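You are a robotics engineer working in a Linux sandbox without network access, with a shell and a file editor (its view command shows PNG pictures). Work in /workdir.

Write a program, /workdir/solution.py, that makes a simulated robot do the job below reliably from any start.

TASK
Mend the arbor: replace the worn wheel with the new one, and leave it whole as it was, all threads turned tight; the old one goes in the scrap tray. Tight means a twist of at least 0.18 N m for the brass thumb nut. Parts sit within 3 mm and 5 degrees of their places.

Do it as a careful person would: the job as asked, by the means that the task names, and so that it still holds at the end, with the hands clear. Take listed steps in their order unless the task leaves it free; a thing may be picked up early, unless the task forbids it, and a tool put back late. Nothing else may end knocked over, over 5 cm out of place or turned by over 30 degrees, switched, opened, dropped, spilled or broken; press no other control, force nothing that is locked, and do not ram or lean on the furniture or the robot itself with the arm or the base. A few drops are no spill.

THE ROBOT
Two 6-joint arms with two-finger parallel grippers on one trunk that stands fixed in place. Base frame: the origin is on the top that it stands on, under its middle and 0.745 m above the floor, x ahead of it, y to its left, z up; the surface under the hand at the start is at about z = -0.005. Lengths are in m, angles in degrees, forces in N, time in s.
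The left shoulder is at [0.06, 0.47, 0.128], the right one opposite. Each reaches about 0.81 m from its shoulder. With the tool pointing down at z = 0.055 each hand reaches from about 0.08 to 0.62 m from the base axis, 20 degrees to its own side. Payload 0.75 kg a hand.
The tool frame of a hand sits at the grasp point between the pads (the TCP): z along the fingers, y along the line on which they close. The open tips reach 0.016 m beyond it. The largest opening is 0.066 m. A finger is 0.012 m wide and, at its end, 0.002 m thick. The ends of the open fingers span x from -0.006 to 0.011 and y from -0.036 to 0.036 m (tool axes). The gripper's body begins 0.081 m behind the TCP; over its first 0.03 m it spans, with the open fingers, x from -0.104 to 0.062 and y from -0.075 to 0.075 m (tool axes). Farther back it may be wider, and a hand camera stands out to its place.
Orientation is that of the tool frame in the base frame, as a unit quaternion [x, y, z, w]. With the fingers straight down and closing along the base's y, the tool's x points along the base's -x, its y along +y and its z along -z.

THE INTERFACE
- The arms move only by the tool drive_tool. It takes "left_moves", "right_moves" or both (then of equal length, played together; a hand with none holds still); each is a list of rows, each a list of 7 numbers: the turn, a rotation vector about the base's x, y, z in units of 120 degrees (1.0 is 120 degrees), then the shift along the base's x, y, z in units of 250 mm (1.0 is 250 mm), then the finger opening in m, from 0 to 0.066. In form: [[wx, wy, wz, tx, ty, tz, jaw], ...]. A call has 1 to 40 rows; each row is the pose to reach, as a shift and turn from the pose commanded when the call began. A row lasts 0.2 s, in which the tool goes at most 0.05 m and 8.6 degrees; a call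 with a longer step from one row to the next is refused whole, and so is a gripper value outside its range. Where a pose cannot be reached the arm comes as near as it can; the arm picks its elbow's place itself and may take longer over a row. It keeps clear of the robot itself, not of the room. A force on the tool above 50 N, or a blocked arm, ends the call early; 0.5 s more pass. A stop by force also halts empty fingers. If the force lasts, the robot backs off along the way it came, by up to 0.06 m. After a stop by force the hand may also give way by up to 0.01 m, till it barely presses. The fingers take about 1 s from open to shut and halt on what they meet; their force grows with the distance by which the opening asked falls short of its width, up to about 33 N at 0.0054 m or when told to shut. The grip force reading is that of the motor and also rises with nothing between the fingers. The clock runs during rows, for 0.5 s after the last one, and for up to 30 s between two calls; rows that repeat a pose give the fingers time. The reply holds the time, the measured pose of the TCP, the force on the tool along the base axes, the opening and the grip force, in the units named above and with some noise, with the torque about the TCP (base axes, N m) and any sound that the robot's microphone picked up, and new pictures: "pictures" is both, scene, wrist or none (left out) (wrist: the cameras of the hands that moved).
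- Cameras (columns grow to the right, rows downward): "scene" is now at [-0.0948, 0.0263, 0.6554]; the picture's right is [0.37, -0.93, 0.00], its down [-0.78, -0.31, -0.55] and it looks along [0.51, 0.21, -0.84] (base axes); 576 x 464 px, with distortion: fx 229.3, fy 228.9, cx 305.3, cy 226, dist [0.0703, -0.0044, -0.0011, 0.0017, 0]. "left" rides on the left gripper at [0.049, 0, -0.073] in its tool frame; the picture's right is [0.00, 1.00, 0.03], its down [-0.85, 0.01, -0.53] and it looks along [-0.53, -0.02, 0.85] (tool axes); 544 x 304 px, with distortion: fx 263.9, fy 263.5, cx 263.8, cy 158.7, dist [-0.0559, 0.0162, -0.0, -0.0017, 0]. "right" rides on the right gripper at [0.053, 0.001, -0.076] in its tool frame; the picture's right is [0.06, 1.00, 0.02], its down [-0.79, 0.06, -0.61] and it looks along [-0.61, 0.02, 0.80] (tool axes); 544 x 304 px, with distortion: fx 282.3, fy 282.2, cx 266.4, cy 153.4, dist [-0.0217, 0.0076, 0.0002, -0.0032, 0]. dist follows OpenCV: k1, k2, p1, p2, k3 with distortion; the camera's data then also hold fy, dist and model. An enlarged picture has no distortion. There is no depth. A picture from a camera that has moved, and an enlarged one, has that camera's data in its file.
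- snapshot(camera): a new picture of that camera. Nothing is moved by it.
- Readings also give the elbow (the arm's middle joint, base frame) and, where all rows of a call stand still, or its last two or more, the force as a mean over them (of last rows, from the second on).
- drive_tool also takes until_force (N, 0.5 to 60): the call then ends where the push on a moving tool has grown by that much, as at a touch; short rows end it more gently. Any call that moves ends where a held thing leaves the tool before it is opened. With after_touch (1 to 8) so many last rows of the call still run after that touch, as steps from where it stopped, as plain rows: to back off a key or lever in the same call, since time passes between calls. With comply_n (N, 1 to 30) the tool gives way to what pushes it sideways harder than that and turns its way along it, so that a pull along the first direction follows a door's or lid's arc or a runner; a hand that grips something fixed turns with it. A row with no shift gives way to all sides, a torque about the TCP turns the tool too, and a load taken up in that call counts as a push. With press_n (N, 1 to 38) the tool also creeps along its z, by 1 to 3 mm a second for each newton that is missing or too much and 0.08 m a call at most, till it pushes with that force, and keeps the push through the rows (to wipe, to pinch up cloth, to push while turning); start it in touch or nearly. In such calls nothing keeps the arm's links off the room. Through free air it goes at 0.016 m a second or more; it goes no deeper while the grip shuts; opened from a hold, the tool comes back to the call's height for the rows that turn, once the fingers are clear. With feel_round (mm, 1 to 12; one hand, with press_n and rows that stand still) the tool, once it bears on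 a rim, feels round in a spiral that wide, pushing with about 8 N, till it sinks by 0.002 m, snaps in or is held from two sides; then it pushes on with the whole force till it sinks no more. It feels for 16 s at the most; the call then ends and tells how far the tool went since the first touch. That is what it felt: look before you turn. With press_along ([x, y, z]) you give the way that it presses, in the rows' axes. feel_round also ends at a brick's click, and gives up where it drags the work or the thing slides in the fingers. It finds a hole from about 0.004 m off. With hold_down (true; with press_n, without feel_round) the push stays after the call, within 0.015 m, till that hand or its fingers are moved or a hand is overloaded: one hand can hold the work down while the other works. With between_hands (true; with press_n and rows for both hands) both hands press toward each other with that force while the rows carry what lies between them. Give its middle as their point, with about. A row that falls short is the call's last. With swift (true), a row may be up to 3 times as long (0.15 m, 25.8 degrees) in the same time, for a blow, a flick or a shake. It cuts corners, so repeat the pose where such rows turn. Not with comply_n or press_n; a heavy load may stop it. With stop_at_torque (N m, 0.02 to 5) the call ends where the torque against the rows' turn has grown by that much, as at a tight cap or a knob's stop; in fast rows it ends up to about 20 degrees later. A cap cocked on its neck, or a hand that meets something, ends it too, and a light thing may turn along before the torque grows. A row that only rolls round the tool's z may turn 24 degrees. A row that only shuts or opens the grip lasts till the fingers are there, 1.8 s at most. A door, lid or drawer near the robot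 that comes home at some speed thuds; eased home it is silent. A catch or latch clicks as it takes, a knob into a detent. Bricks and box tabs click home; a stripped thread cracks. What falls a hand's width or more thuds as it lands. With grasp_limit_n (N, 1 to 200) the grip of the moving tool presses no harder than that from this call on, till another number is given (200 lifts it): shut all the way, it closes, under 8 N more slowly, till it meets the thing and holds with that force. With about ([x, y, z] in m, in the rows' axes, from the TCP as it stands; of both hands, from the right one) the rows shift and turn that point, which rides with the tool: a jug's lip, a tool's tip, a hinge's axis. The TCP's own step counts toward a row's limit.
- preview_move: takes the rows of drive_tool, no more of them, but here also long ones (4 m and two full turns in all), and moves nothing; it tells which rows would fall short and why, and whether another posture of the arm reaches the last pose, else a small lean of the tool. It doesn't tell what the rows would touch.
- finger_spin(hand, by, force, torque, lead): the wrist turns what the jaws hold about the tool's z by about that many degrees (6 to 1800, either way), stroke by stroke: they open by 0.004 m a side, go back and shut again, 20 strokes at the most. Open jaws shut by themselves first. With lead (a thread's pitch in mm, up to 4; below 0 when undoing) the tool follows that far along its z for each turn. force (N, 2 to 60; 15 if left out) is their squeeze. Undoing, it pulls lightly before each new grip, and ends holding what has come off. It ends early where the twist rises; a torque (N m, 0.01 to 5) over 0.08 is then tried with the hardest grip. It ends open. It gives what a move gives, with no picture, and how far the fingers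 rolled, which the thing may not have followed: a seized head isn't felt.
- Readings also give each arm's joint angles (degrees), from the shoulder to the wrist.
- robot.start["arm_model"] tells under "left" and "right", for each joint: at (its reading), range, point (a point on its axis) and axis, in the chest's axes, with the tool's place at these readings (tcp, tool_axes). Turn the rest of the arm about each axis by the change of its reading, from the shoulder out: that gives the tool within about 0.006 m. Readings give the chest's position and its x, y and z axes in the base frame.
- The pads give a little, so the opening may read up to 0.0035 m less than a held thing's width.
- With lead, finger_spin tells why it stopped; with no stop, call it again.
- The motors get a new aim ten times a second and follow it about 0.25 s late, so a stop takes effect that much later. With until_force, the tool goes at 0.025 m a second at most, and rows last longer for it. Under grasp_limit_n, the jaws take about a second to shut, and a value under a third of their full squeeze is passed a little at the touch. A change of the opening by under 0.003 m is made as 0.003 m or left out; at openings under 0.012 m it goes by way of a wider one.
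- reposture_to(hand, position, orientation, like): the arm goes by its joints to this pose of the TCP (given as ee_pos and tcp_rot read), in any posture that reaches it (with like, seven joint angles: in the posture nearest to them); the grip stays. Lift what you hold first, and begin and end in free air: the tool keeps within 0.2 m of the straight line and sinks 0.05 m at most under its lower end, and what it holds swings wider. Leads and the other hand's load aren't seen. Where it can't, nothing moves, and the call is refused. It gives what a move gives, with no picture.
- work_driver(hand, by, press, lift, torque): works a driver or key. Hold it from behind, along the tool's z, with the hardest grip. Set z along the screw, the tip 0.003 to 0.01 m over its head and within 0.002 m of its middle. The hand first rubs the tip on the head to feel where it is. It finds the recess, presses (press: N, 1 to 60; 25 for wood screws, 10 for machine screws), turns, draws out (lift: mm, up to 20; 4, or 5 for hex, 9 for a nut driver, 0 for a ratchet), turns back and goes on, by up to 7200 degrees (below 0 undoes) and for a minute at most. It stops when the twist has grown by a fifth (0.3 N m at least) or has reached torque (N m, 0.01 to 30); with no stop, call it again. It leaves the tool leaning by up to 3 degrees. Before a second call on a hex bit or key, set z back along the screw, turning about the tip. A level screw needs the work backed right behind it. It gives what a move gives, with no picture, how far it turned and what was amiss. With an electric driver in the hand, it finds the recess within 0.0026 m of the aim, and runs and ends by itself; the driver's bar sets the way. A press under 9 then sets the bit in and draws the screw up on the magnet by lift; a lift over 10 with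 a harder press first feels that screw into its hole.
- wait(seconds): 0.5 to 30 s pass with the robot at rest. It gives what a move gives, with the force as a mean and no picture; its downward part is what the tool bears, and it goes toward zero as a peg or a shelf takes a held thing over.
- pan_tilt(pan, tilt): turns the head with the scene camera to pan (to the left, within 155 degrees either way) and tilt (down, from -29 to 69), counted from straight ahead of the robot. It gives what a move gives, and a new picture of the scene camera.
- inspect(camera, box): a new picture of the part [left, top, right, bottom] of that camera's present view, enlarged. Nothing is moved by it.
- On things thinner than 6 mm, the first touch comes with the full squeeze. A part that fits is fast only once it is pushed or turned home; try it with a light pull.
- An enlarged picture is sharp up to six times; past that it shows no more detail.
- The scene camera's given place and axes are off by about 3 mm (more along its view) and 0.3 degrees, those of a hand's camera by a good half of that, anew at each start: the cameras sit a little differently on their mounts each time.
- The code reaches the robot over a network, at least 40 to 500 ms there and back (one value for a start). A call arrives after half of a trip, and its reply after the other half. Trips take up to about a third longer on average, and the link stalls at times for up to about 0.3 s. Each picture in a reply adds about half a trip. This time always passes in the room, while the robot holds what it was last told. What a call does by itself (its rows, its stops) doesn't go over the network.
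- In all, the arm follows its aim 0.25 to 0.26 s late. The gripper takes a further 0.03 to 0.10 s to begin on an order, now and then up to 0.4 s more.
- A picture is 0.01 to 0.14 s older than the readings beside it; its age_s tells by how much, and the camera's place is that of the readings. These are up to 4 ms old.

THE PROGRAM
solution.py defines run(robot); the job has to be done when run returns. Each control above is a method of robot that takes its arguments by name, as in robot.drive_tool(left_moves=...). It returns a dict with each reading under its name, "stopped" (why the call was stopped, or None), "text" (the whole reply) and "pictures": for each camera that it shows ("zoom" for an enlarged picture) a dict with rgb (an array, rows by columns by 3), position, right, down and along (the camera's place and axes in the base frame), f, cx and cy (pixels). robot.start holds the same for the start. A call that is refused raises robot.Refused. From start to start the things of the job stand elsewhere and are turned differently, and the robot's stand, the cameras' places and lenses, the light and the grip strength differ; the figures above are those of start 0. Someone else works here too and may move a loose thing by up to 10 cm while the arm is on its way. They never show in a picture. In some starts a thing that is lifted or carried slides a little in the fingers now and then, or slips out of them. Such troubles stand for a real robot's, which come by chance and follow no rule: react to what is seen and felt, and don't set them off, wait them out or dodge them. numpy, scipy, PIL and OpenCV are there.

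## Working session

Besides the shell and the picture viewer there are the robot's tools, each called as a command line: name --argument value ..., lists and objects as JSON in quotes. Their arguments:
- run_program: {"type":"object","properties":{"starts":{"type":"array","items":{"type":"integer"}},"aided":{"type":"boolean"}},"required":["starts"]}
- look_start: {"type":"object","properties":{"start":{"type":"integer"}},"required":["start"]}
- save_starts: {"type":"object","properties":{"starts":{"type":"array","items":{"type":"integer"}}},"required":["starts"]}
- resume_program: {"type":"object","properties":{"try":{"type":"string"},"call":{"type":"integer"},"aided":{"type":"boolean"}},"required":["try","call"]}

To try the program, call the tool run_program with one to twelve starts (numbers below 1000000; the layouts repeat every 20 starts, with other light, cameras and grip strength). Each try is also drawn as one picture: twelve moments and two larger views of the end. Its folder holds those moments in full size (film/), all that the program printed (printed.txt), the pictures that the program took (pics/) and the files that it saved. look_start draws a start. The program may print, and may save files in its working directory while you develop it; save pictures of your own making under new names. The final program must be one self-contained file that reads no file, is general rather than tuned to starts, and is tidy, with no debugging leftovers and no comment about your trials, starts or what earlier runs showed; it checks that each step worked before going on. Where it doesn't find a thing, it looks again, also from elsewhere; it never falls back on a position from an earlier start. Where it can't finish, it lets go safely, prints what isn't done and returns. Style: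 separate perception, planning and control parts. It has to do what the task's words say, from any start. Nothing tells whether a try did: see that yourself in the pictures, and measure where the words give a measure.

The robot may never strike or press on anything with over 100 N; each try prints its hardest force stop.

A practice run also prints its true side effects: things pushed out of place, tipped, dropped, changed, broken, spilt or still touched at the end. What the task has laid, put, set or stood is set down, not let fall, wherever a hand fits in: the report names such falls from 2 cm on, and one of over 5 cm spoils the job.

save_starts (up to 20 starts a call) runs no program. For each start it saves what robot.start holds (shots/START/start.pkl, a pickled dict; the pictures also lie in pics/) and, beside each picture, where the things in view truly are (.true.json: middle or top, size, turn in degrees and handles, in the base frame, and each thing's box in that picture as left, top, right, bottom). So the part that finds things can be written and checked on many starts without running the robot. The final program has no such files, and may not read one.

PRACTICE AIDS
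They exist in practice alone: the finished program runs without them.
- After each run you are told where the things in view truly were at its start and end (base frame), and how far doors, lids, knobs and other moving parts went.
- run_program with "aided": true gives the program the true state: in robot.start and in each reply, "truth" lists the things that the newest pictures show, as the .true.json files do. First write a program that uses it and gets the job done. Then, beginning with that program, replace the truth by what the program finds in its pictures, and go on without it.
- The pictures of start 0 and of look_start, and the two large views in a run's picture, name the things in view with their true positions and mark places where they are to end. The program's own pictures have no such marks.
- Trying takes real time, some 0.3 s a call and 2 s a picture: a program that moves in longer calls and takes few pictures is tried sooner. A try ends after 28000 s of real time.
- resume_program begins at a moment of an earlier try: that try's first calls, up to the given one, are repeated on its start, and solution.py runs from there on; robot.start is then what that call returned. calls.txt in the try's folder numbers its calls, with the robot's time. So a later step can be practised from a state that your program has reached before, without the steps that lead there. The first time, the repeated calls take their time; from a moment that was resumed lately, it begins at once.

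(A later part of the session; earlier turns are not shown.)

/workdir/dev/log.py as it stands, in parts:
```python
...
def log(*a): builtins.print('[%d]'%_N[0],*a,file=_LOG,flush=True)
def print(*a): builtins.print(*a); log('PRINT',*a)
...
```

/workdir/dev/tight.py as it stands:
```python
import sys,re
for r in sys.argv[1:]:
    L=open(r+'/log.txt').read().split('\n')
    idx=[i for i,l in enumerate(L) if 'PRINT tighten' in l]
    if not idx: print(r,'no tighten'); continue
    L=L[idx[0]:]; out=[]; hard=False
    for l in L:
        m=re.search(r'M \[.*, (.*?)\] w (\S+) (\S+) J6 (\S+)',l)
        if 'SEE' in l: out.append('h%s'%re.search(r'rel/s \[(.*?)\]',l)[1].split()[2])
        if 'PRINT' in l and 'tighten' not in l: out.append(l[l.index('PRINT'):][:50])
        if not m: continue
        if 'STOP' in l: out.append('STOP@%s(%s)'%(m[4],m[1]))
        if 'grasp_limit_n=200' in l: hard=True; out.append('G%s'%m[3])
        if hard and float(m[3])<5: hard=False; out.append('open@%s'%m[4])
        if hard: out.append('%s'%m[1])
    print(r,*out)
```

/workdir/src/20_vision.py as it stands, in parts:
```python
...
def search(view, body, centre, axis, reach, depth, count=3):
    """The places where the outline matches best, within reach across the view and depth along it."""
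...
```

run_program --starts '[64,65,67,69,70,71,74,79]' --aided true

```text
start 64: the program ran to its end; ended at 688 s after 439 calls; force stops 0; side effects: none; picture: runs/021_start64/film.png
truly, at the start (base frame, m): new wheel middle [0.225, 0.074, 0.002], turned 18.0 degrees; felt wheel middle [0.29, 0.155, 0.079], turned -87.0 degrees; clamping flange middle [0.29, 0.155, 0.093], turned -87.0 degrees; brass thumb nut middle [0.29, 0.155, 0.109], turned 27.0 degrees; worn wheel middle [0.29, 0.155, 0.061], turned -87.0 degrees; scrap tray top [0.236, 0.302, -0.003], turned 86.0 degrees; arbor leaflet middle [0.513, 0.376, 0.136], turned -81.0 degrees; scrap tray middle [0.236, 0.302, 0.006], turned -94.0 degrees; gear shifter middle [0.377, -0.385, -0.001], turned -51.0 degrees; blue bar end middle [0.244, -0.336, 0.004], turned -96.0 degrees; brass bell middle [0.47, -0.348, 0.011], turned -109.0 degrees; lock ring middle [0.329, -0.249, -0.003], turned -95.0 degrees; brake lever middle [0.451, -0.257, 0.043], turned -86.0 degrees; lock ring middle [0.375, -0.217, -0.003], turned -41.0 degrees; spacer pillar middle [0.133, 0.634, 0.019], turned -46.0 degrees; vee block middle [0.194, 0.671, 0.009], turned -87.0 degrees
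truly, at the end (base frame, m): new wheel middle [0.29, 0.155, 0.061], turned 50.0 degrees; felt wheel middle [0.29, 0.155, 0.079], turned -91.0 degrees; clamping flange middle [0.29, 0.155, 0.093], turned -89.0 degrees; brass thumb nut middle [0.29, 0.155, 0.107], turned 39.0 degrees; worn wheel middle [0.235, 0.299, 0.006], turned -83.0 degrees; scrap tray top [0.236, 0.302, -0.003], turned 86.0 degrees; scrap tray middle [0.236, 0.302, 0.006], turned -94.0 degrees; arbor shaft middle [0.29, 0.155, 0.058], turned -88.0 degrees; arbor leaflet middle [0.513, 0.376, 0.136], turned -81.0 degrees; gear shifter middle [0.377, -0.385, -0.001], turned -51.0 degrees; blue bar end middle [0.244, -0.336, 0.004], turned -96.0 degrees; brass bell middle [0.47, -0.348, 0.011], turned -109.0 degrees; lock ring middle [0.329, -0.249, -0.003], turned -95.0 degrees; brake lever middle [0.451, -0.257, 0.043], turned -86.0 degrees; lock ring middle [0.375, -0.217, -0.003], turned -41.0 degrees; spacer pillar middle [0.133, 0.634, 0.019], turned -46.0 degrees
find the things
calibrate the arm
take off the thumb nut
take off the flange
take off the felt wheel
put the worn wheel in the scrap tray
fit the new wheel
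fit the felt wheel
fit the flange
fit the thumb nut
tighten the thumb nut
  with a twist of 0.44 N m
take the hand clear
The arbor is mended.

start 65: the program ran to its end; ended at 786 s after 494 calls; force stops 0; side effects: none; picture: runs/021_start65/film.png
truly, at the start (base frame, m): new wheel middle [0.193, 0.278, 0.003], turned 90.0 degrees; felt wheel middle [0.274, 0.131, 0.084], turned -95.0 degrees; clamping flange middle [0.274, 0.131, 0.098], turned -95.0 degrees; brass thumb nut middle [0.274, 0.131, 0.115], turned -53.0 degrees; worn wheel middle [0.274, 0.131, 0.064], turned -95.0 degrees; scrap tray top [0.398, 0.282, -0.003], turned 76.0 degrees; scrap tray middle [0.398, 0.282, 0.007], turned -104.0 degrees; brass bell middle [0.373, -0.407, 0.014], turned -130.0 degrees; gear shifter middle [0.253, -0.394, 0.0], turned -154.0 degrees; lock ring middle [0.319, -0.304, -0.001], turned -143.0 degrees; brake lever middle [0.419, -0.29, 0.047], turned -87.0 degrees; vee block middle [0.274, 0.641, 0.011], turned -90.0 degrees; handlebar leaflet middle [0.556, -0.315, 0.127], turned -95.0 degrees; arbor leaflet middle [0.593, 0.256, 0.127], turned -91.0 degrees; blue bar end middle [0.165, -0.295, 0.005], turned -152.0 degrees; spacer pillar middle [0.2, 0.652, 0.02], turned -97.0 degrees
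truly, at the end (base frame, m): new wheel middle [0.275, 0.131, 0.064], turned 59.0 degrees; felt wheel middle [0.275, 0.132, 0.084], turned -95.0 degrees; clamping flange middle [0.275, 0.132, 0.098], turned -97.0 degrees; brass thumb nut middle [0.275, 0.131, 0.112], turned -127.0 degrees; worn wheel middle [0.399, 0.279, 0.007], turned 84.0 degrees; scrap tray top [0.4, 0.281, -0.003], turned 76.0 degrees; brass bell middle [0.373, -0.407, 0.014], turned -130.0 degrees; gear shifter middle [0.253, -0.394, 0.0], turned -154.0 degrees; arbor shaft middle [0.275, 0.131, 0.061], turned -97.0 degrees; scrap tray middle [0.4, 0.281, 0.007], turned -104.0 degrees; lock ring middle [0.319, -0.304, -0.001], turned -143.0 degrees; brake lever middle [0.419, -0.29, 0.047], turned -87.0 degrees; handlebar leaflet middle [0.556, -0.315, 0.127], turned -95.0 degrees; blue bar end middle [0.165, -0.295, 0.005], turned -152.0 degrees; lock ring middle [0.305, -0.242, -0.001], turned -52.0 degrees; vee block middle [0.274, 0.641, 0.011], turned -90.0 degrees
find the things
calibrate the arm
take off the thumb nut
take off the flange
take off the felt wheel
put the worn wheel in the scrap tray
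fit the new wheel
fit the felt wheel
fit the flange
fit the thumb nut
tighten the thumb nut
  with a twist of 0.38 N m
take the hand clear
The arbor is mended.

start 67: the program ran to its end; ended at 789 s after 571 calls; force stops 0; side effects: none; picture: runs/021_start67/film.png
truly, at the start (base frame, m): new wheel middle [0.255, 0.212, 0.003], turned 56.0 degrees; felt wheel middle [0.291, 0.098, 0.073], turned -83.0 degrees; clamping flange middle [0.291, 0.098, 0.085], turned -83.0 degrees; brass thumb nut middle [0.291, 0.098, 0.1], turned 137.0 degrees; worn wheel middle [0.291, 0.098, 0.056], turned -83.0 degrees; scrap tray top [0.36, 0.295, -0.002], turned 86.0 degrees; scrap tray middle [0.36, 0.295, 0.008], turned -94.0 degrees; blue bar end middle [0.275, -0.391, 0.006], turned -116.0 degrees; arbor shaft middle [0.291, 0.098, 0.053], turned -83.0 degrees; gear shifter middle [0.406, -0.462, 0.001], turned -87.0 degrees; lock ring middle [0.357, -0.351, -0.001], turned -31.0 degrees; lock ring middle [0.427, -0.365, -0.001], turned -113.0 degrees; brass bell middle [0.496, -0.439, 0.014], turned -57.0 degrees; arbor leaflet middle [0.574, 0.221, 0.123], turned -79.0 degrees; brake lever middle [0.42, -0.247, 0.046], turned -24.0 degrees; vee block middle [0.182, 0.586, 0.012], turned -45.0 degrees
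truly, at the end (base frame, m): new wheel middle [0.291, 0.097, 0.056], turned 24.0 degrees; felt wheel middle [0.291, 0.097, 0.073], turned -82.0 degrees; clamping flange middle [0.291, 0.097, 0.085], turned -84.0 degrees; brass thumb nut middle [0.291, 0.098, 0.097], turned -66.0 degrees; worn wheel middle [0.361, 0.294, 0.007], turned -160.0 degrees; scrap tray top [0.36, 0.295, -0.002], turned 86.0 degrees; blue bar end middle [0.275, -0.391, 0.006], turned -116.0 degrees; gear shifter middle [0.406, -0.462, 0.001], turned -87.0 degrees; scrap tray middle [0.36, 0.295, 0.008], turned -94.0 degrees; lock ring middle [0.357, -0.351, -0.001], turned -31.0 degrees; lock ring middle [0.427, -0.365, -0.001], turned -113.0 degrees; brass bell middle [0.496, -0.439, 0.014], turned -57.0 degrees; arbor shaft middle [0.291, 0.098, 0.053], turned -84.0 degrees; vee block middle [0.182, 0.586, 0.012], turned -45.0 degrees; brake lever middle [0.42, -0.247, 0.046], turned -24.0 degrees; arbor leaflet middle [0.574, 0.221, 0.123], turned -79.0 degrees
find the things
calibrate the arm
take off the thumb nut
  stopped in row 7 (left hand): the held thing left the tool; the commanded pose is now the measured one; trying again
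take off the flange
take off the felt wheel
put the worn wheel in the scrap tray
fit the new wheel
fit the felt wheel
  the felt wheel does not go down the shaft; trying again
fit the flange
fit the thumb nut
tighten the thumb nut
  stopped in row 3 (left hand): the held thing left the tool; the commanded pose is now the measured one; trying again
  with a twist of 0.39 N m
take the hand clear
The arbor is mended.

start 69: the program ran to its end; ended at 668 s after 471 calls; force stops 0; side effects: none; picture: runs/021_start69/film.png
truly, at the start (base frame, m): new wheel middle [0.15, 0.274, 0.004], turned 32.0 degrees; felt wheel middle [0.229, 0.12, 0.082], turned -88.0 degrees; clamping flange middle [0.229, 0.12, 0.096], turned -88.0 degrees; brass thumb nut middle [0.229, 0.12, 0.112], turned 109.0 degrees; worn wheel middle [0.229, 0.12, 0.063], turned -88.0 degrees; scrap tray top [0.295, 0.239, -0.002], turned -90.0 degrees; gear shifter middle [0.287, -0.469, 0.002], turned -89.0 degrees; scrap tray middle [0.295, 0.239, 0.007], turned 90.0 degrees; brass bell middle [0.361, -0.377, 0.016], turned -92.0 degrees; lock ring middle [0.308, -0.33, 0.0], turned -142.0 degrees; blue bar end middle [0.204, -0.309, 0.007], turned -73.0 degrees; brake lever middle [0.412, -0.273, 0.051], turned -98.0 degrees; arbor leaflet middle [0.512, 0.148, 0.122], turned -80.0 degrees; handlebar leaflet middle [0.566, -0.285, 0.122], turned -88.0 degrees; lock ring middle [0.333, -0.231, 0.0], turned -66.0 degrees; vee block middle [0.195, 0.643, 0.011], turned -77.0 degrees
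truly, at the end (base frame, m): new wheel middle [0.229, 0.12, 0.063], turned 13.0 degrees; felt wheel middle [0.229, 0.12, 0.082], turned -89.0 degrees; clamping flange middle [0.229, 0.12, 0.096], turned -104.0 degrees; brass thumb nut middle [0.229, 0.12, 0.109], turned 68.0 degrees; worn wheel middle [0.294, 0.238, 0.008], turned -67.0 degrees; scrap tray top [0.296, 0.238, -0.002], turned -90.0 degrees; gear shifter middle [0.287, -0.469, 0.002], turned -89.0 degrees; brass bell middle [0.361, -0.377, 0.016], turned -92.0 degrees; scrap tray middle [0.296, 0.238, 0.007], turned 90.0 degrees; lock ring middle [0.308, -0.33, 0.0], turned -142.0 degrees; arbor shaft middle [0.229, 0.12, 0.06], turned -89.0 degrees; blue bar end middle [0.204, -0.309, 0.007], turned -73.0 degrees; brake lever middle [0.412, -0.273, 0.051], turned -98.0 degrees; handlebar leaflet middle [0.566, -0.285, 0.122], turned -88.0 degrees; arbor leaflet middle [0.512, 0.148, 0.122], turned -80.0 degrees; lock ring middle [0.333, -0.231, 0.0], turned -66.0 degrees
find the things
calibrate the arm
take off the thumb nut
take off the flange
take off the felt wheel
put the worn wheel in the scrap tray
fit the new wheel
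fit the felt wheel
fit the flange
fit the thumb nut
tighten the thumb nut
  with a twist of 0.46 N m
take the hand clear
The arbor is mended.

start 70: the program ran to its end; ended at 739 s after 433 calls; force stops 0; side effects: none; picture: runs/021_start70/film.png
truly, at the start (base frame, m): new wheel middle [0.092, 0.244, 0.0], turned -28.0 degrees; felt wheel middle [0.166, 0.092, 0.072], turned -89.0 degrees; clamping flange middle [0.166, 0.092, 0.085], turned -89.0 degrees; brass thumb nut middle [0.166, 0.092, 0.099], turned -128.0 degrees; worn wheel middle [0.166, 0.092, 0.055], turned -89.0 degrees; scrap tray top [0.295, 0.189, -0.005], turned 88.0 degrees; brass bell middle [0.281, -0.478, 0.01], turned -51.0 degrees; brake lever middle [0.278, -0.353, 0.04], turned -97.0 degrees; gear shifter middle [0.189, -0.462, -0.002], turned -100.0 degrees; handlebar leaflet middle [0.492, -0.323, 0.12], turned -89.0 degrees; arbor leaflet middle [0.463, 0.267, 0.12], turned -91.0 degrees; lock ring middle [0.204, -0.363, -0.004], turned -89.0 degrees; blue bar end middle [0.124, -0.332, 0.002], turned -63.0 degrees; lock ring middle [0.169, -0.3, -0.004], turned -55.0 degrees; vee block middle [0.143, 0.621, 0.008], turned -90.0 degrees; scrap tray middle [0.295, 0.189, 0.004], turned -92.0 degrees
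truly, at the end (base frame, m): new wheel middle [0.166, 0.091, 0.055], turned -56.0 degrees; felt wheel middle [0.166, 0.092, 0.072], turned -94.0 degrees; clamping flange middle [0.166, 0.091, 0.085], turned 166.0 degrees; brass thumb nut middle [0.166, 0.092, 0.098], turned 161.0 degrees; worn wheel middle [0.298, 0.188, 0.004], turned -150.0 degrees; scrap tray top [0.295, 0.189, -0.005], turned 88.0 degrees; brass bell middle [0.281, -0.478, 0.01], turned -51.0 degrees; brake lever middle [0.278, -0.353, 0.04], turned -97.0 degrees; arbor leaflet middle [0.463, 0.267, 0.12], turned -91.0 degrees; gear shifter middle [0.189, -0.462, -0.002], turned -100.0 degrees; handlebar leaflet middle [0.492, -0.323, 0.12], turned -89.0 degrees; lock ring middle [0.204, -0.363, -0.004], turned -89.0 degrees; scrap tray middle [0.295, 0.189, 0.004], turned -92.0 degrees; blue bar end middle [0.124, -0.332, 0.002], turned -63.0 degrees; lock ring middle [0.169, -0.3, -0.004], turned -55.0 degrees; arbor shaft middle [0.166, 0.092, 0.052], turned -91.0 degrees
find the things
calibrate the arm
take off the thumb nut
take off the flange
take off the felt wheel
put the worn wheel in the scrap tray
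fit the new wheel
fit the felt wheel
fit the flange
fit the thumb nut
tighten the thumb nut
  with a twist of 0.43 N m
take the hand clear
The arbor is mended.

start 71: the program ran to its end; ended at 647 s after 505 calls; force stops 0; side effects: none; picture: runs/021_start71/film.png
truly, at the start (base frame, m): new wheel middle [0.303, 0.118, 0.002], turned -63.0 degrees; felt wheel middle [0.287, 0.015, 0.079], turned -99.0 degrees; clamping flange middle [0.287, 0.015, 0.092], turned -99.0 degrees; brass thumb nut middle [0.287, 0.015, 0.106], turned 60.0 degrees; worn wheel middle [0.287, 0.015, 0.06], turned -99.0 degrees; scrap tray top [0.414, 0.256, -0.004], turned -31.0 degrees; rubber grip middle [0.406, -0.179, 0.037], turned -60.0 degrees; scrap tray middle [0.414, 0.256, 0.005], turned 149.0 degrees; end plug middle [0.253, -0.147, 0.003], turned 38.0 degrees; arbor leaflet middle [0.603, 0.165, 0.116], turned -106.0 degrees; vee block middle [0.328, 0.541, 0.011], turned -103.0 degrees; lock ring middle [0.31, -0.382, -0.003], turned -60.0 degrees; spacer pillar middle [0.161, 0.579, 0.019], turned -45.0 degrees; vee block middle [0.346, 0.612, 0.011], turned -109.0 degrees; brake lever middle [0.373, -0.417, 0.042], turned -110.0 degrees
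truly, at the end (base frame, m): new wheel middle [0.286, 0.015, 0.06], turned -79.0 degrees; felt wheel middle [0.287, 0.015, 0.079], turned -102.0 degrees; clamping flange middle [0.287, 0.015, 0.092], turned -112.0 degrees; brass thumb nut middle [0.287, 0.015, 0.106], turned -32.0 degrees; worn wheel middle [0.414, 0.251, 0.006], turned -111.0 degrees; scrap tray top [0.414, 0.256, -0.004], turned -31.0 degrees; lock ring middle [0.31, -0.382, -0.003], turned -60.0 degrees; brake lever middle [0.373, -0.417, 0.042], turned -110.0 degrees; blue bar end middle [0.185, -0.413, 0.004], turned -77.0 degrees; lock ring middle [0.256, -0.464, -0.003], turned -127.0 degrees; brass bell middle [0.347, -0.511, 0.011], turned -90.0 degrees; rubber grip middle [0.406, -0.179, 0.037], turned -60.0 degrees; vee block middle [0.328, 0.541, 0.011], turned -103.0 degrees; scrap tray middle [0.414, 0.256, 0.005], turned 149.0 degrees; end plug middle [0.253, -0.147, 0.003], turned 38.0 degrees; handlebar leaflet middle [0.536, -0.45, 0.116], turned -99.0 degrees
find the things
calibrate the arm
take off the thumb nut
take off the flange
take off the felt wheel
put the worn wheel in the scrap tray
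fit the new wheel
fit the felt wheel
fit the flange
fit the thumb nut
tighten the thumb nut
  with a twist of 0.43 N m
take the hand clear
The arbor is mended.

start 74: the program ran to its end; ended at 823 s after 509 calls; force stops 0; side effects: none; picture: runs/021_start74/film.png
truly, at the start (base frame, m): new wheel middle [0.031, 0.228, 0.0], turned 135.0 degrees; felt wheel middle [0.184, 0.124, 0.072], turned -83.0 degrees; clamping flange middle [0.184, 0.124, 0.085], turned -83.0 degrees; brass thumb nut middle [0.184, 0.124, 0.097], turned -83.0 degrees; worn wheel middle [0.184, 0.124, 0.055], turned -83.0 degrees; scrap tray top [0.188, 0.271, -0.004], turned 41.0 degrees; gear shifter middle [0.251, -0.426, -0.002], turned -96.0 degrees; arbor leaflet middle [0.434, 0.24, 0.12], turned -88.0 degrees; brass bell middle [0.333, -0.355, 0.01], turned -71.0 degrees; lock ring middle [0.252, -0.315, -0.004], turned -62.0 degrees; scrap tray middle [0.188, 0.271, 0.004], turned -139.0 degrees; blue bar end middle [0.127, -0.334, 0.003], turned -39.0 degrees; brake lever middle [0.343, -0.231, 0.041], turned -76.0 degrees; lock ring middle [0.236, -0.24, -0.004], turned -78.0 degrees; handlebar leaflet middle [0.548, -0.257, 0.12], turned -83.0 degrees
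truly, at the end (base frame, m): new wheel middle [0.184, 0.124, 0.055], turned 160.0 degrees; felt wheel middle [0.184, 0.124, 0.072], turned -83.0 degrees; clamping flange middle [0.184, 0.124, 0.085], turned -87.0 degrees; brass thumb nut middle [0.184, 0.124, 0.097], turned 7.0 degrees; worn wheel middle [0.183, 0.268, 0.004], turned -106.0 degrees; scrap tray top [0.189, 0.27, -0.004], turned 41.0 degrees; arbor leaflet middle [0.434, 0.24, 0.12], turned -88.0 degrees; gear shifter middle [0.251, -0.426, -0.002], turned -96.0 degrees; brass bell middle [0.333, -0.355, 0.01], turned -71.0 degrees; scrap tray middle [0.189, 0.27, 0.004], turned -139.0 degrees; lock ring middle [0.252, -0.315, -0.004], turned -62.0 degrees; arbor shaft middle [0.184, 0.124, 0.052], turned -85.0 degrees; blue bar end middle [0.127, -0.334, 0.003], turned -39.0 degrees; brake lever middle [0.343, -0.231, 0.041], turned -76.0 degrees; lock ring middle [0.236, -0.24, -0.004], turned -78.0 degrees; handlebar leaflet middle [0.548, -0.257, 0.12], turned -83.0 degrees
find the things
calibrate the arm
take off the thumb nut
take off the flange
take off the felt wheel
put the worn wheel in the scrap tray
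fit the new wheel
fit the felt wheel
fit the flange
fit the thumb nut
tighten the thumb nut
  with a twist of 0.44 N m
take the hand clear
The arbor is mended.

start 79: the program ran to its end; ended at 674 s after 515 calls; force stops 0; side effects: none; picture: runs/021_start79/film.png
truly, at the start (base frame, m): new wheel middle [0.316, 0.203, 0.001], turned 8.0 degrees; felt wheel middle [0.307, 0.105, 0.076], turned -102.0 degrees; clamping flange middle [0.307, 0.105, 0.089], turned -102.0 degrees; brass thumb nut middle [0.307, 0.105, 0.103], turned 108.0 degrees; worn wheel middle [0.307, 0.105, 0.058], turned -102.0 degrees; scrap tray top [0.459, 0.128, -0.004], turned 89.0 degrees; arbor shaft middle [0.307, 0.105, 0.055], turned -102.0 degrees; end plug middle [0.26, -0.03, 0.005], turned 22.0 degrees; rubber grip middle [0.424, -0.112, 0.043], turned -84.0 degrees; scrap tray middle [0.459, 0.128, 0.005], turned -91.0 degrees; lock ring middle [0.25, -0.258, -0.002], turned -108.0 degrees; vee block middle [0.377, 0.62, 0.009], turned -78.0 degrees; arbor leaflet middle [0.62, 0.059, 0.12], turned -103.0 degrees; brake lever middle [0.38, -0.312, 0.048], turned -65.0 degrees; spacer pillar middle [0.313, 0.644, 0.016], turned -62.0 degrees; blue bar end middle [0.131, -0.297, 0.005], turned -98.0 degrees
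truly, at the end (base frame, m): new wheel middle [0.306, 0.105, 0.058], turned -2.0 degrees; felt wheel middle [0.307, 0.105, 0.076], turned -105.0 degrees; clamping flange middle [0.307, 0.105, 0.089], turned -105.0 degrees; brass thumb nut middle [0.307, 0.105, 0.102], turned 78.0 degrees; worn wheel middle [0.459, 0.131, 0.005], turned -174.0 degrees; scrap tray top [0.459, 0.128, -0.004], turned 89.0 degrees; lock ring middle [0.253, -0.384, -0.002], turned -62.0 degrees; brake lever middle [0.38, -0.312, 0.048], turned -65.0 degrees; lock ring middle [0.25, -0.258, -0.002], turned -108.0 degrees; brass bell middle [0.367, -0.449, 0.013], turned -147.0 degrees; gear shifter middle [0.192, -0.438, 0.0], turned -103.0 degrees; blue bar end middle [0.131, -0.297, 0.005], turned -98.0 degrees; handlebar leaflet middle [0.53, -0.372, 0.12], turned -102.0 degrees; arbor shaft middle [0.307, 0.105, 0.055], turned -104.0 degrees; rubber grip middle [0.424, -0.112, 0.043], turned -84.0 degrees; spacer pillar middle [0.313, 0.644, 0.016], turned -62.0 degrees
find the things
calibrate the arm
take off the thumb nut
take off the flange
take off the felt wheel
put the worn wheel in the scrap tray
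fit the new wheel
fit the felt wheel
fit the flange
fit the thumb nut
tighten the thumb nut
  with a twist of 0.41 N m
take the hand clear
The arbor is mended.
```

```bash
cd /workdir; python3 dev/tight.py runs/021_* | sed 's/PRINT take.*//'; grep -n "left the tool.*trying" -B16 -A12 runs/021_start67/log.txt | grep -v "goal\| fit " | cut -c1-200
```

```text
runs/021_start64 h35.2 h33.8 h32.1 h31.4 h29.7 h28.6 h27.4 STOP@-16.3(-0.08) h26.9 G28.4 -0.13 0.04 0.07 0.04 0.04 0.09 0.07 0.08 0.44 0.53 open@-22.1 PRINT   with a twist of 0.44 N m 
runs/021_start65 h37. h35.5 h34.1 h33.2 h31.9 h30.4 h29.4 h27.9 h26.8 STOP@77.9(-0.07) h26.8 G31.8 -0.02 0.07 0.07 0.04 0.1 0.22 0.26 0.26 0.26 0.31 0.28 0.26 0.26 0.3 0.32 0.26 0.37 0.47 open@66.6 PRINT   with a twist of 0.38 N m 
runs/021_start67 h35.4 h34.5 h32.9 h32.1 h30.5 h29. h28.1 h26.9 STOP@69.5(-0.15) h26.5 G32.0 -0.15 -0.02 0.03 0.08 0.04 0.08 0.05 0.1 0.18 0.19 0.14 0.16 0.2 STOP@61.0(-0.03) -0.03 PRINT   stopped in row 3 (left hand): the held thi open@61.0 h27.1 STOP@125.6(-0.12) h26.8 G31.8 -0.15 -0.1 0.05 0.04 0.09 0.01 0.09 0.11 0.23 0.4 0.46 0.48 open@118.6 PRINT   with a twist of 0.39 N m 
runs/021_start69 h36.4 h34.6 h33.5 h32.3 h31.5 h30.1 h28.6 h27.3 STOP@-101.7(-0.05) h26.3 G30.7 -0.11 0.06 0.08 0.07 0.19 0.36 0.55 open@-104.8 PRINT   with a twist of 0.46 N m 
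runs/021_start70 h35.3 h33.4 h33.2 h30.9 h29.5 h29.3 h27.7 h26.6 STOP@157.2(-0.15) h26.4 G31.4 -0.05 0.06 0.08 0.07 0.1 0.08 0.12 0.24 0.3 0.41 0.52 open@151.1 PRINT   with a twist of 0.43 N m 
runs/021_start71 h36.4 h34.9 h34. h32.4 h31.3 h30.2 h29. h27.9 h28.9 STOP@134.8(-0.06) h26.8 G31.8 -0.08 0.12 0.07 0.07 0.1 0.15 0.42 0.52 open@130.6 PRINT   with a twist of 0.43 N m 
runs/021_start74 h37.4 h35.7 h34.4 h33.7 h31.8 h31.1 h29.7 h28.7 h27.5 STOP@-6.1(-0.25) h26.7 G30.9 -0.08 0.01 0.06 0.09 0.05 0.05 0.1 0.22 0.25 0.35 0.43 0.53 open@-13.3 PRINT   with a twist of 0.44 N m 
runs/021_start79 h37.5 h35.8 h34.4 h33.9 h32.8 h31.2 h29.6 h28.2 h27.1 STOP@-67.1(-0.06) h26.6 G32.1 -0.08 -0.02 0.1 0.05 0.1 0.18 0.43 0.46 0.5 open@-71.8 PRINT   with a twist of 0.41 N m 
102-[73]   d 2 grasp_limit_n=20 t 107.4 [288.7  97.1 119.5] F [-3.7, 4.1, -0.1] M [-0.2, -0.03, 0.06] w 0.0283 19.3 J6 -158.9 
103-[74]   d 1 t 108.3 [288.7  97.1 119.5] F [-1.7, 2.6, -0.9] M [-0.03, 0.02, -0.01] w 0.0283 19.4 J6 -158.9 
104-[75]   d 10 t 111.0 [288.4  98.2 120.4] F [-3.8, 4.6, 2.7] M [0.11, -0.02, -0.12] w 0.0283 18.7 J6 -0.3 
105-[76]   d 10 t 113.7 [289.   96.2 120.6] F [-2.7, 4.7, 0.2] M [-0.03, -0.05, -0.06] w 0.0283 19.4 J6 159.2 
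107-[77]    SEE thumb nut rel/s [ 0.4 -0.7 35.5] local [-1.  -0.1  4.6] [ 0.1 -0.2] sup 0.95 ([0.291, 0.097, 0.106], 0, -69.0) ([0.291, 0.097, 0.053], 1, -82.0)
108-[78]   d 2 t 115.4 [289.7  95.1 120.7] F [-0.7, 1.3, -0.2] M [0.04, 0.07, -0.05] w 0.0413 0.0 J6 159.7 
109-[79]   d 1 t 116.3 [290.5  93.7 122.4] F [-4.0, 5.3, -1.9] M [-0.05, -0.02, 0.0] w 0.0413 0.1 J6 159.7 
110-[80]   d 8 t 118.6 [290.8  93.5 122.4] F [-1.1, 1.2, -0.2] M [0.0, -0.03, 0.06] w 0.0413 0.0 J6 0.4 
111-[81]   d 8 t 120.9 [291.4  93.6 122.5] F [-0.3, 0.7, 0.3] M [0.0, -0.02, 0.08] w 0.0413 0.1 J6 -159.3 
112-[82]   d 2 t 122.0 [288.   97.6 119.8] F [3.8, -5.5, -1.0] M [0.02, 0.02, -0.05] w 0.0413 0.1 J6 -159.6 
114-[83]   d 2 grasp_limit_n=20 t 123.5 [287.5  98.5 119.4] F [3.2, -4.7, 1.4] M [0.17, 0.04, -0.07] w 0.0283 19.4 J6 -159.5 
115-[84]   d 1 t 124.4 [287.5  98.5 119.4] F [-1.0, 0.8, 0.7] M [-0.01, 0.02, 0.02] w 0.0283 19.7 J6 -159.5 
116-[85]   d 10 t 127.4 [304.1 111.1 119.7] F [1.3, 0.2, 0.3] M [0.04, 0.06, -0.02] w 0.0 25.9 J6 -51.3 STOP stopped in row 7 (left hand): the held thing left the tool; the commanded pose is now the 
117:[85] PRINT   stopped in row 7 (left hand): the held thing left the tool; the commanded pose is now the measured one; trying again
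118-[86]   d 2 t 128.7 [305.5 112.7 119.7] F [-0.8, 2.0, -0.5] M [0.0, -0.07, -0.04] w 0.012 0.2 J6 -51.3 
119-[87]   d 2 t 129.8 [304.1 113.4 151.7] F [0.4, -0.8, -2.2] M [-0.03, -0.04, 0.0] w 0.0501 0.0 J6 -51.3 
121-[88]   d 9 t 132.3 [282.2 105.4 157.8] F [3.1, -5.5, 0.4] M [-0.04, -0.02, -0.07] w 0.0501 0.1 J6 1.8 
124-[89]    SEE thumb nut rel/s [-0.4  0.3 35.2] local [-8.7  0.9 42. ] [-0.3 -0. ] sup 0.93 ([0.291, 0.098, 0.105], 0, -126.0) ([0.291, 0.098, 0.053], 0, -82.0)
125-[90]   d 2 t 133.9 [287.1  98.3 141.4] F [-3.3, 4.2, -0.8] M [0.01, -0.04, 0.05] w 0.0501 0.0 J6 1.7 
127-[91]   d 1 t 134.8 [286.3  98.9 140.3] F [-1.8, 2.6, -1.3] M [-0.04, -0.04, 0.01] w 0.0501 0.2 J6 1.7 
128-[92]   d 9 t 137.3 [287.6  96.8 140.4] F [0.6, -1.8, -0.4] M [-0.01, -0.06, 0.02] w 0.0501 0.1 J6 -159.6 
129-[93]   d 6 t 139.2 [287.3  97.9 120.3] F [-0.1, 0.1, 1.8] M [0.05, 0.01, -0.02] w 0.0501 0.1 J6 -159.9 
--
887-[526]    SEE thumb nut rel/s [ 0.8 -0.9 26.5] local [-14.9   0.    4.7] [1.3 0.5] sup 0.88 ([0.292, 0.096, 0.098], 1, -64.0) ([0.291, 0.097, 0.053], 1, -82.0)
888-[527]   d 2 grasp_limit_n=200 t 725.5 [274.2  94.5 113. ] F [-1.7, 1.2, 0.4] M [-0.19, -0.08, -0.15] w 0.019 32.0 J6 69.5 
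889-[528]   d 3 t 726.9 [273.7  95.1 113. ] F [-2.0, 2.4, -0.2] M [-0.13, -0.07, -0.02] w 0.0182 29.4 J6 68.9 
890-[529]   d 3 t 728.7 [272.6  95.4 113.2] F [-2.9, 2.9, 3.8] M [-0.13, -0.02, 0.03] w 0.0153 32.8 J6 68.3 
891-[530]   d 3 t 730.0 [272.4  95.4 113.2] F [-3.1, 2.6, 4.0] M [0.04, -0.12, 0.08] w 0.0151 33.0 J6 67.5 
892-[531]   d 3 t 731.4 [272.4  95.4 113.2] F [-1.2, 0.1, 4.6] M [0.08, 0.11, 0.04] w 0.015 33.1 J6 67.5 
893-[532]   d 3 t 732.6 [272.4  95.5 113.3] F [-2.3, 1.5, 5.3] M [0.0, 0.05, 0.08] w 0.0148 32.6 J6 66.5 
894-[533]   d 3 t 734.0 [272.2  95.6 113.3] F [-2.5, 3.8, 3.9] M [0.01, -0.08, 0.05] w 0.0146 33.0 J6 65.9 
895-[534]   d 3 t 735.3 [272.3  95.6 113.3] F [-3.5, 2.9, 6.2] M [0.03, 0.02, 0.1] w 0.0144 33.0 J6 65.5 
896-[535]   d 3 t 736.6 [272.2  95.7 113.3] F [-4.1, 5.2, 6.2] M [-0.07, -0.06, 0.18] w 0.0142 32.4 J6 64.7 
897-[536]   d 3 t 737.9 [272.1  95.9 113.3] F [-4.2, 3.7, 6.4] M [-0.07, 0.01, 0.19] w 0.0139 32.7 J6 63.9 
898-[537]   d 3 t 739.2 [272.   95.9 113.2] F [-4.3, 4.5, 6.8] M [-0.1, 0.0, 0.14] w 0.0137 33.6 J6 63.2 
899-[538]   d 3 t 740.5 [271.8  96.1 113.3] F [-4.5, 5.4, 6.9] M [-0.11, -0.07, 0.16] w 0.0134 32.8 J6 62.4 
900-[539]   d 3 t 741.8 [271.8  96.2 113.3] F [-4.3, 3.6, 5.9] M [-0.06, -0.05, 0.2] w 0.0133 33.5 J6 62.0 
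901-[540]   d 3 t 743.4 [269.5  97.4 114.2] F [-2.6, 3.3, -0.5] M [-0.04, 0.0, -0.03] w 0.0 25.4 J6 61.0 STOP stopped in row 3 (left hand): the held thing left the tool; the commanded pose is now the 
902:[540] PRINT   stopped in row 3 (left hand): the held thing left the tool; the commanded pose is now the measured one; trying again
903-[541]   d 2 t 744.7 [269.6  97.3 114.2] F [-0.8, 1.9, -0.8] M [0.05, 0.03, 0.01] w 0.012 0.0 J6 61.0 
904-[542]   d 2 t 745.9 [268.9  97.3 145.6] F [0.3, -0.2, -2.2] M [-0.02, -0.03, -0.06] w 0.0501 0.0 J6 61.0 
906-[543]   d 10 t 748.6 [283.3 106.  148.4] F [2.5, -5.6, 0.9] M [-0.01, 0.09, 0.04] w 0.0501 0.1 J6 2.2 
909-[544]    SEE thumb nut rel/s [-0.2  0.2 27.1] local [-9.2 -0.3 40.1] [-0.   0.1] sup 0.92 ([0.291, 0.098, 0.097], 0, -59.0) ([0.291, 0.098, 0.053], 0, -83.0)
910-[545]   d 1 t 749.9 [288.2  98.9 131.6] F [-3.4, 4.1, -1.9] M [0.06, -0.01, 0.07] w 0.0501 0.1 J6 1.7 
912-[546]   d 1 t 750.8 [288.6  98.  133.2] F [-3.7, 3.9, -0.5] M [0.0, -0.06, 0.06] w 0.0501 0.0 J6 1.7 
913-[547]   d 8 t 753.0 [289.6  97.6 132.6] F [-1.2, 1.2, -1.0] M [0.0, 0.02, -0.04] w 0.0501 0.1 J6 159.3 
914-[548]   d 6 t 755.0 [290.6  97.1 114. ] F [0.0, 0.4, 2.3] M [0.03, 0.0, 0.02] w 0.0501 0.0 J6 159.8 
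```

```bash
cd /workdir && grep -n "does not go down" -B62 runs/021_start67/log.txt | grep -v "goal" | cut -c1-200
```

```text
427-[258]    SEE new wheel rel/s [ -0.5   0.6 -18.1] local [ 1.  -0.   2.8] [ 0.3 -0.1] sup 0.83 ([0.29, 0.098, 0.056], 0, 26.0) ([0.291, 0.098, 0.053], 0, -83.0)
428-[259]   d 2 t 356.7 [289.5  97.   68.9] F [0.5, -0.1, -0.3] M [0.0, 0.03, 0.03] w 0.064 0.1 J6 1.8 
429-[260]   d 2 t 357.8 [288.3  98.3 103.9] F [0.0, -0.7, -2.9] M [-0.02, -0.01, -0.01] w 0.064 0.0 J6 1.8 
431-[261]   d 1 t 358.7 [282.3 107.5 107.7] F [3.0, -4.7, -0.6] M [0.04, 0.05, -0.01] w 0.064 0.1 J6 1.8 
433-[262] fit 39 at [285.9  94.6  62.7] off [-0.1 -0.  -0.3] tilt [-0.05  0.02] sup 0.90
434-[262]    SEE new wheel rel/s [ -0.1  -0.  -18.3] local [-11.8   0.1  41.6] [ 0.1 -0.1] sup 0.90 ([0.29, 0.098, 0.056], 0, 26.0) ([0.291, 0.098, 0.053], 0, -83.0)
435-[262] PRINT fit the felt wheel
436-[263]   d 2 t 360.2 [282.1 108.9 136.8] F [0.6, -0.9, -2.7] M [-0.02, 0.03, -0.03] w 0.064 0.1 J6 1.8 
438-[264]   d 1 t 361.1 [285.2 102.4 140.5] F [-2.6, 4.9, -0.8] M [0.03, -0.05, -0.02] w 0.064 0.0 J6 1.9 
440-[265] fit 40 at [286.9  94.  103. ] off [ 0.8 -0.5 -2.2] tilt [0. 0.] sup 0.98
441-[266]   d 1 t 362.4 [285.9 100.6 150.1] F [-1.3, 1.3, -2.7] M [-0.04, -0.04, 0.02] w 0.064 0.0 J6 1.9 
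443-[267]   d 7 t 364.5 [154.6 219.6 155.5] F [2.7, -3.9, 0.4] M [-0.06, -0.04, 0.06] w 0.064 0.0 J6 1.3 
445-[268]   d 6 t 366.5 [153.2 221.   55.9] F [1.2, -0.9, 1.7] M [0.02, -0.01, -0.06] w 0.064 0.1 J6 0.7 
447-[269] fit 41 at [156.4 209.6  10.2] off [ 0.1 -0.2  0.2] tilt [-0.01  0.01] sup 0.98
448-[269]    SEE felt wheel rel/s [-139.8  124.1  -74.9] local [-11.4  -0.3  43. ] [-0.2 -0.1] sup 0.98 ([0.16, 0.21, 0.003], 0, -91.0) ([0.291, 0.098, 0.053], 0, -83.0)
449-[270]   d 6 t 368.8 [157.7 209.8  37.4] F [-0.5, 3.5, -0.2] M [0.05, 0.05, -0.05] w 0.064 0.1 J6 1.3 
451-[271]   d 1 t 369.7 [158.7 206.9  38.7] F [-1.4, 3.2, 0.0] M [-0.02, 0.0, -0.01] w 0.064 0.1 J6 1.3 
453-[272]   d 6 t 371.6 [156.6 208.4  14.5] F [0.2, -1.4, 2.2] M [0.03, 0.01, 0.03] w 0.064 0.1 J6 0.6 
455-[273]   d 1 t 372.5 [158.6 206.3  15.6] F [-0.2, -0.1, -3.4] M [-0.03, 0.01, -0.06] w 0.064 0.1 J6 0.7 
457-[274]   d 1 t 373.4 [159.8 206.7  16.4] F [1.6, -3.4, -1.4] M [-0.08, 0.02, -0.05] w 0.064 0.0 J6 1.8 
459-[275]   d 1 t 374.4 [158.4 209.4  14.1] F [-0.9, 0.8, 1.1] M [0.03, 0.03, 0.03] w 0.064 0.0 J6 0.9 
461-[276]   d 1 t 375.4 [159.6 208.6  14.5] F [2.2, -3.0, -1.4] M [0.03, 0.0, -0.05] w 0.064 0.1 J6 1.1 
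463-[277]   d 2 grasp_limit_n=30 t 377.2 [159.8 209.   15.2] F [1.4, -2.8, 0.4] M [-0.04, 0.01, -0.05] w 0.0511 33.4 J6 1.5 
464-[278]   d 5 t 378.9 [159.  208.6  36.1] F [-0.3, 0.3, -3.0] M [-0.04, -0.01, 0.02] w 0.0511 31.9 J6 1.3 
466-[279] fit 42 at [157.2 210.2  31.1] off [ 0.   0.2 -0.1] tilt [-0.22  0.31] sup 0.97
467-[279]    SEE felt wheel rel/s [-138.9  124.7  -52.4] local [2.2 0.1 2.6] [0.1 0.1] sup 0.97 ([0.161, 0.211, 0.024], 0, -90.0) ([0.291, 0.098, 0.053], 0, -83.0)
468-[280]   d 6 t 381.2 [155.9 209.4 149.3] F [1.3, 0.0, -2.1] M [-0.02, -0.06, -0.07] w 0.0511 32.7 J6 1.3 
470-[281]   d 7 t 383.3 [287.   98.2 148. ] F [-3.0, 3.8, -2.0] M [0.0, -0.02, -0.03] w 0.0511 32.3 J6 1.7 
472-[282]   d 1 t 384.2 [289.2  95.3 143. ] F [0.2, -0.9, 1.4] M [0.05, 0.03, -0.05] w 0.0511 32.9 J6 2.1 
474-[283] fit 43 at [285.8  93.8 136.8] off [-0.   0.2 -0.1] tilt [-0.05  0.31] sup 0.95
475-[283]    SEE felt wheel rel/s [-0.2 -0.8 61.6] local [2.2 0.1 2.6] [0.2 0.1] sup 0.95 ([0.291, 0.097, 0.13], 0, -79.0) ([0.291, 0.098, 0.053], 0, -83.0)
476-[284]   d 3 t 385.9 [290.4  97.4 132.5] F [0.3, -1.9, 1.9] M [0.04, 0.05, 0.02] w 0.0511 32.3 J6 1.9 
478-[285]   d 1 t 386.8 [290.3  97.3 129.7] F [-1.0, 1.7, 1.5] M [0.01, -0.02, -0.06] w 0.0511 33.2 J6 1.9 
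480-[286]   d 1 t 387.7 [289.8  95.8 130.8] F [2.5, -4.0, -0.4] M [0.04, 0.03, 0.04] w 0.0511 32.6 J6 1.5 
482-[287]   d 1 t 388.6 [289.9  97.9 128.3] F [0.3, 0.2, 1.9] M [0.02, 0.04, -0.05] w 0.0511 32.9 J6 1.5 
484-[288]   d 2 t 389.7 [289.9  97.6 127.8] F [0.5, -2.3, 9.4] M [0.07, -0.01, -0.04] w 0.0511 32.8 J6 1.8 
486-[289]   d 1 t 390.6 [289.6  98.1 127.8] F [-0.5, -0.4, 2.6] M [-0.05, -0.07, 0.07] w 0.0511 32.5 J6 1.7 
487-[290] fit 44 at [286.1  96.8 121.8] off [-0. -0.  0.] tilt [ 0.02 -0.03] sup 0.90
488-[290]    SEE felt wheel rel/s [ 0.1  2.4 45.4] local [2.2 0.1 2.6] [0.2 0. ] sup 0.90 ([0.291, 0.1, 0.115], 1, -79.0) ([0.291, 0.098, 0.053], 0, -83.0)
489:[290] PRINT   the felt wheel does not go down the shaft; trying again
```

```bash
cd /workdir && sed -n 868,886p runs/021_start67/log.txt | cut -c1-200; cat > dev/nutx.py <<'E'
import sys,re
for r in sys.argv[1:]:
    out=[]
    for l in open(r+'/log.txt'):
        if 'PRINT' in l and ('tighten' in l or 'take off the flange' in l or 'fit the thumb' in l): out.append('|')
        m=re.search(r'SEE thumb.*local \[(.*?)\]',l)
        if m:
            x,y,z=map(float,m[1].split())
            if z<12: out.append('%.1f'%x)
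    print(r[5:],*out)
E
python3 dev/nutx.py runs/02[01]_*
```

```text
[511]      goal [285.9  95.5 109.7] err [ 0.6 -1.8 -1. ] [ 0.1 -0.1 -0.1]
[512]   d 1 t 695.2 [287.9  98.7 113.3] F [2.7, -5.1, -0.3] M [0.05, -0.02, 0.05] w 0.0415 0.0 J6 158.9 
[512]      goal [285.9  95.5 109.7] err [-0.6 -0.   0.2] [-0.  -0.2 -0.1]
[513]   d 2 grasp_limit_n=14 t 697.5 [287.8  99.  114. ] F [2.5, -2.8, -0.6] M [-0.1, -0.01, 0.09] w 0.0293 13.2 J6 158.5 
[514]   d 1 t 698.4 [287.8  99.  113.9] F [-0.1, -1.2, -0.1] M [0.05, 0.05, 0.0] w 0.0293 13.0 J6 158.5 
[515]   d 19 stop_at_torque=0.12 t 703.3 [288.3  99.  113.5] F [-1.2, 0.8, 0.8] M [0.0, -0.07, 0.09] w 0.0293 13.5 J6 10.9 
[516]   d 18 stop_at_torque=0.12 t 707.6 [289.1  98.  112.8] F [1.2, -1.6, 0.8] M [-0.06, -0.09, 0.14] w 0.0287 11.2 J6 -129.6 
[517] fit 72 at [285.6  94.9 104.6] off [-0.5  0.9 -1.1] tilt [-0.  0.] sup 0.91
[517]    SEE thumb nut rel/s [-0.4  0.4 26.9] local [-0.8  0.   4.8] [0.3 0.5] sup 0.91 ([0.291, 0.098, 0.097], 0, -57.0) ([0.291, 0.098, 0.053], 0, -85.0)
[518]   d 2 t 709.3 [289.4  97.6 112.7] F [1.9, -3.8, 1.0] M [0.01, 0.03, -0.01] w 0.0413 0.0 J6 -129.8 
[519]   d 1 t 710.2 [289.1  98.  112.7] F [-0.3, -0.1, -0.9] M [-0.02, 0.02, 0.0] w 0.0413 0.1 J6 -129.8 
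[520]   d 8 t 712.7 [289.2  98.5 113.1] F [-1.6, 1.7, -1.4] M [-0.02, -0.01, -0.09] w 0.0413 0.1 J6 24.5 
[521]   d 7 t 714.8 [289.   97.4 113.1] F [0.4, 0.1, -1.1] M [-0.06, -0.04, -0.04] w 0.0413 0.1 J6 159.0 
[522]   d 1 t 715.7 [288.4  99.1 113.2] F [-2.6, 4.3, -0.4] M [-0.05, 0.01, 0.03] w 0.0413 0.1 J6 159.4 
[522]      goal [285.9  95.5 108.6] err [-0.1  0.4  1.2] [-0.2 -0.1  0.4]
[523]   d 2 grasp_limit_n=14 t 717.6 [289.2  97.9 112.4] F [-2.1, 2.7, 0.2] M [-0.12, -0.03, 0.01] w 0.0291 13.7 J6 159.4 
[524]   d 1 t 718.5 [289.2  98.  112.5] F [-1.3, 2.1, 0.2] M [0.05, -0.19, 0.05] w 0.0291 13.4 J6 159.3 
[525]   d 19 stop_at_torque=0.12 t 724.1 [274.7  94.5 112.9] F [-0.3, -0.2, 2.3] M [-0.05, -0.11, -0.15] w 0.0196 11.0 J6 69.5 STOP stopped in row 13 (left hand): the torque grew by the amount asked; 
[526] fit 73 at [286.8  93.7 104.3] off [ 1.2 -1.2 -0.3] tilt [ 0. -0.] sup 0.88
020_start60 1.9 1.8 0.8 2.3 1.0 0.5 1.6 0.7 0.6 | | 0.8 0.8 | 2.0 1.1 1.3 1.3 1.7 1.3 -2.6
020_start62 1.1 0.4 1.7 1.6 0.3 1.4 1.6 1.6 | | 1.2 1.3 | 0.9 1.4 1.2 0.9 1.7 0.6 0.2
020_start63 1.9 2.2 1.3 0.8 1.8 0.4 1.1 1.6 1.5 | | 1.5 1.5 | 1.1 1.3 2.4 1.3 0.1 0.5 0.8 0.5
020_start68 2.3 1.1 1.7 0.2 1.9 2.7 1.2 1.8 1.9 0.8 0.9 | | 1.9 1.9 | 1.2 1.8 1.9 1.9 2.7 2.1 1.2 2.1 2.7
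021_start64 1.4 0.2 0.8 0.6 1.3 1.0 0.8 0.7 | | -0.1 0.0 0.1 | 1.9 -0.2 2.0 1.6 -0.0 1.8 1.2
021_start65 1.0 -0.6 1.3 0.9 1.9 -0.3 0.6 0.1 0.1 | | 0.7 0.8 0.9 | 1.1 0.3 1.6 0.4 1.2 1.5 0.8 0.2 0.9
021_start67 0.4 0.9 0.1 0.8 -1.0 0.3 1.7 1.1 1.1 | | 2.8 2.8 2.9 | 1.1 1.2 0.0 0.6 1.1 -0.4 -0.8 -14.9 1.2
021_start69 2.4 1.2 2.1 1.9 1.2 1.4 1.7 0.2 -0.1 | | 0.6 0.7 0.7 | 0.7 -0.1 0.5 0.9 0.4 0.8 2.3 -1.1
021_start70 1.8 1.1 1.6 0.7 0.9 1.3 1.0 2.2 2.1 | | 0.6 0.7 0.7 | 0.7 0.5 1.1 0.8 0.1 1.7 -4.1 1.6
021_start71 0.1 0.4 0.1 0.3 -0.4 1.4 0.9 0.5 1.6 1.5 | | 1.2 1.3 1.4 | 1.0 -0.0 1.2 0.5 -0.1 1.4 -0.3 -0.4 -2.5
021_start74 -0.7 0.5 0.6 1.4 0.7 1.4 1.1 -0.5 1.5 -0.3 -0.7 -1.3 | | -1.8 -1.8 -1.7 | 1.7 -0.4 0.5 1.3 0.2 0.9 1.3 0.6 1.6
021_start79 2.5 1.7 1.8 0.4 1.7 2.1 0.4 1.5 0.7 1.4 1.3 | | 0.7 0.8 0.8 | 0.7 1.7 1.9 2.1 0.9 1.8 1.0 0.6 -0.7
```

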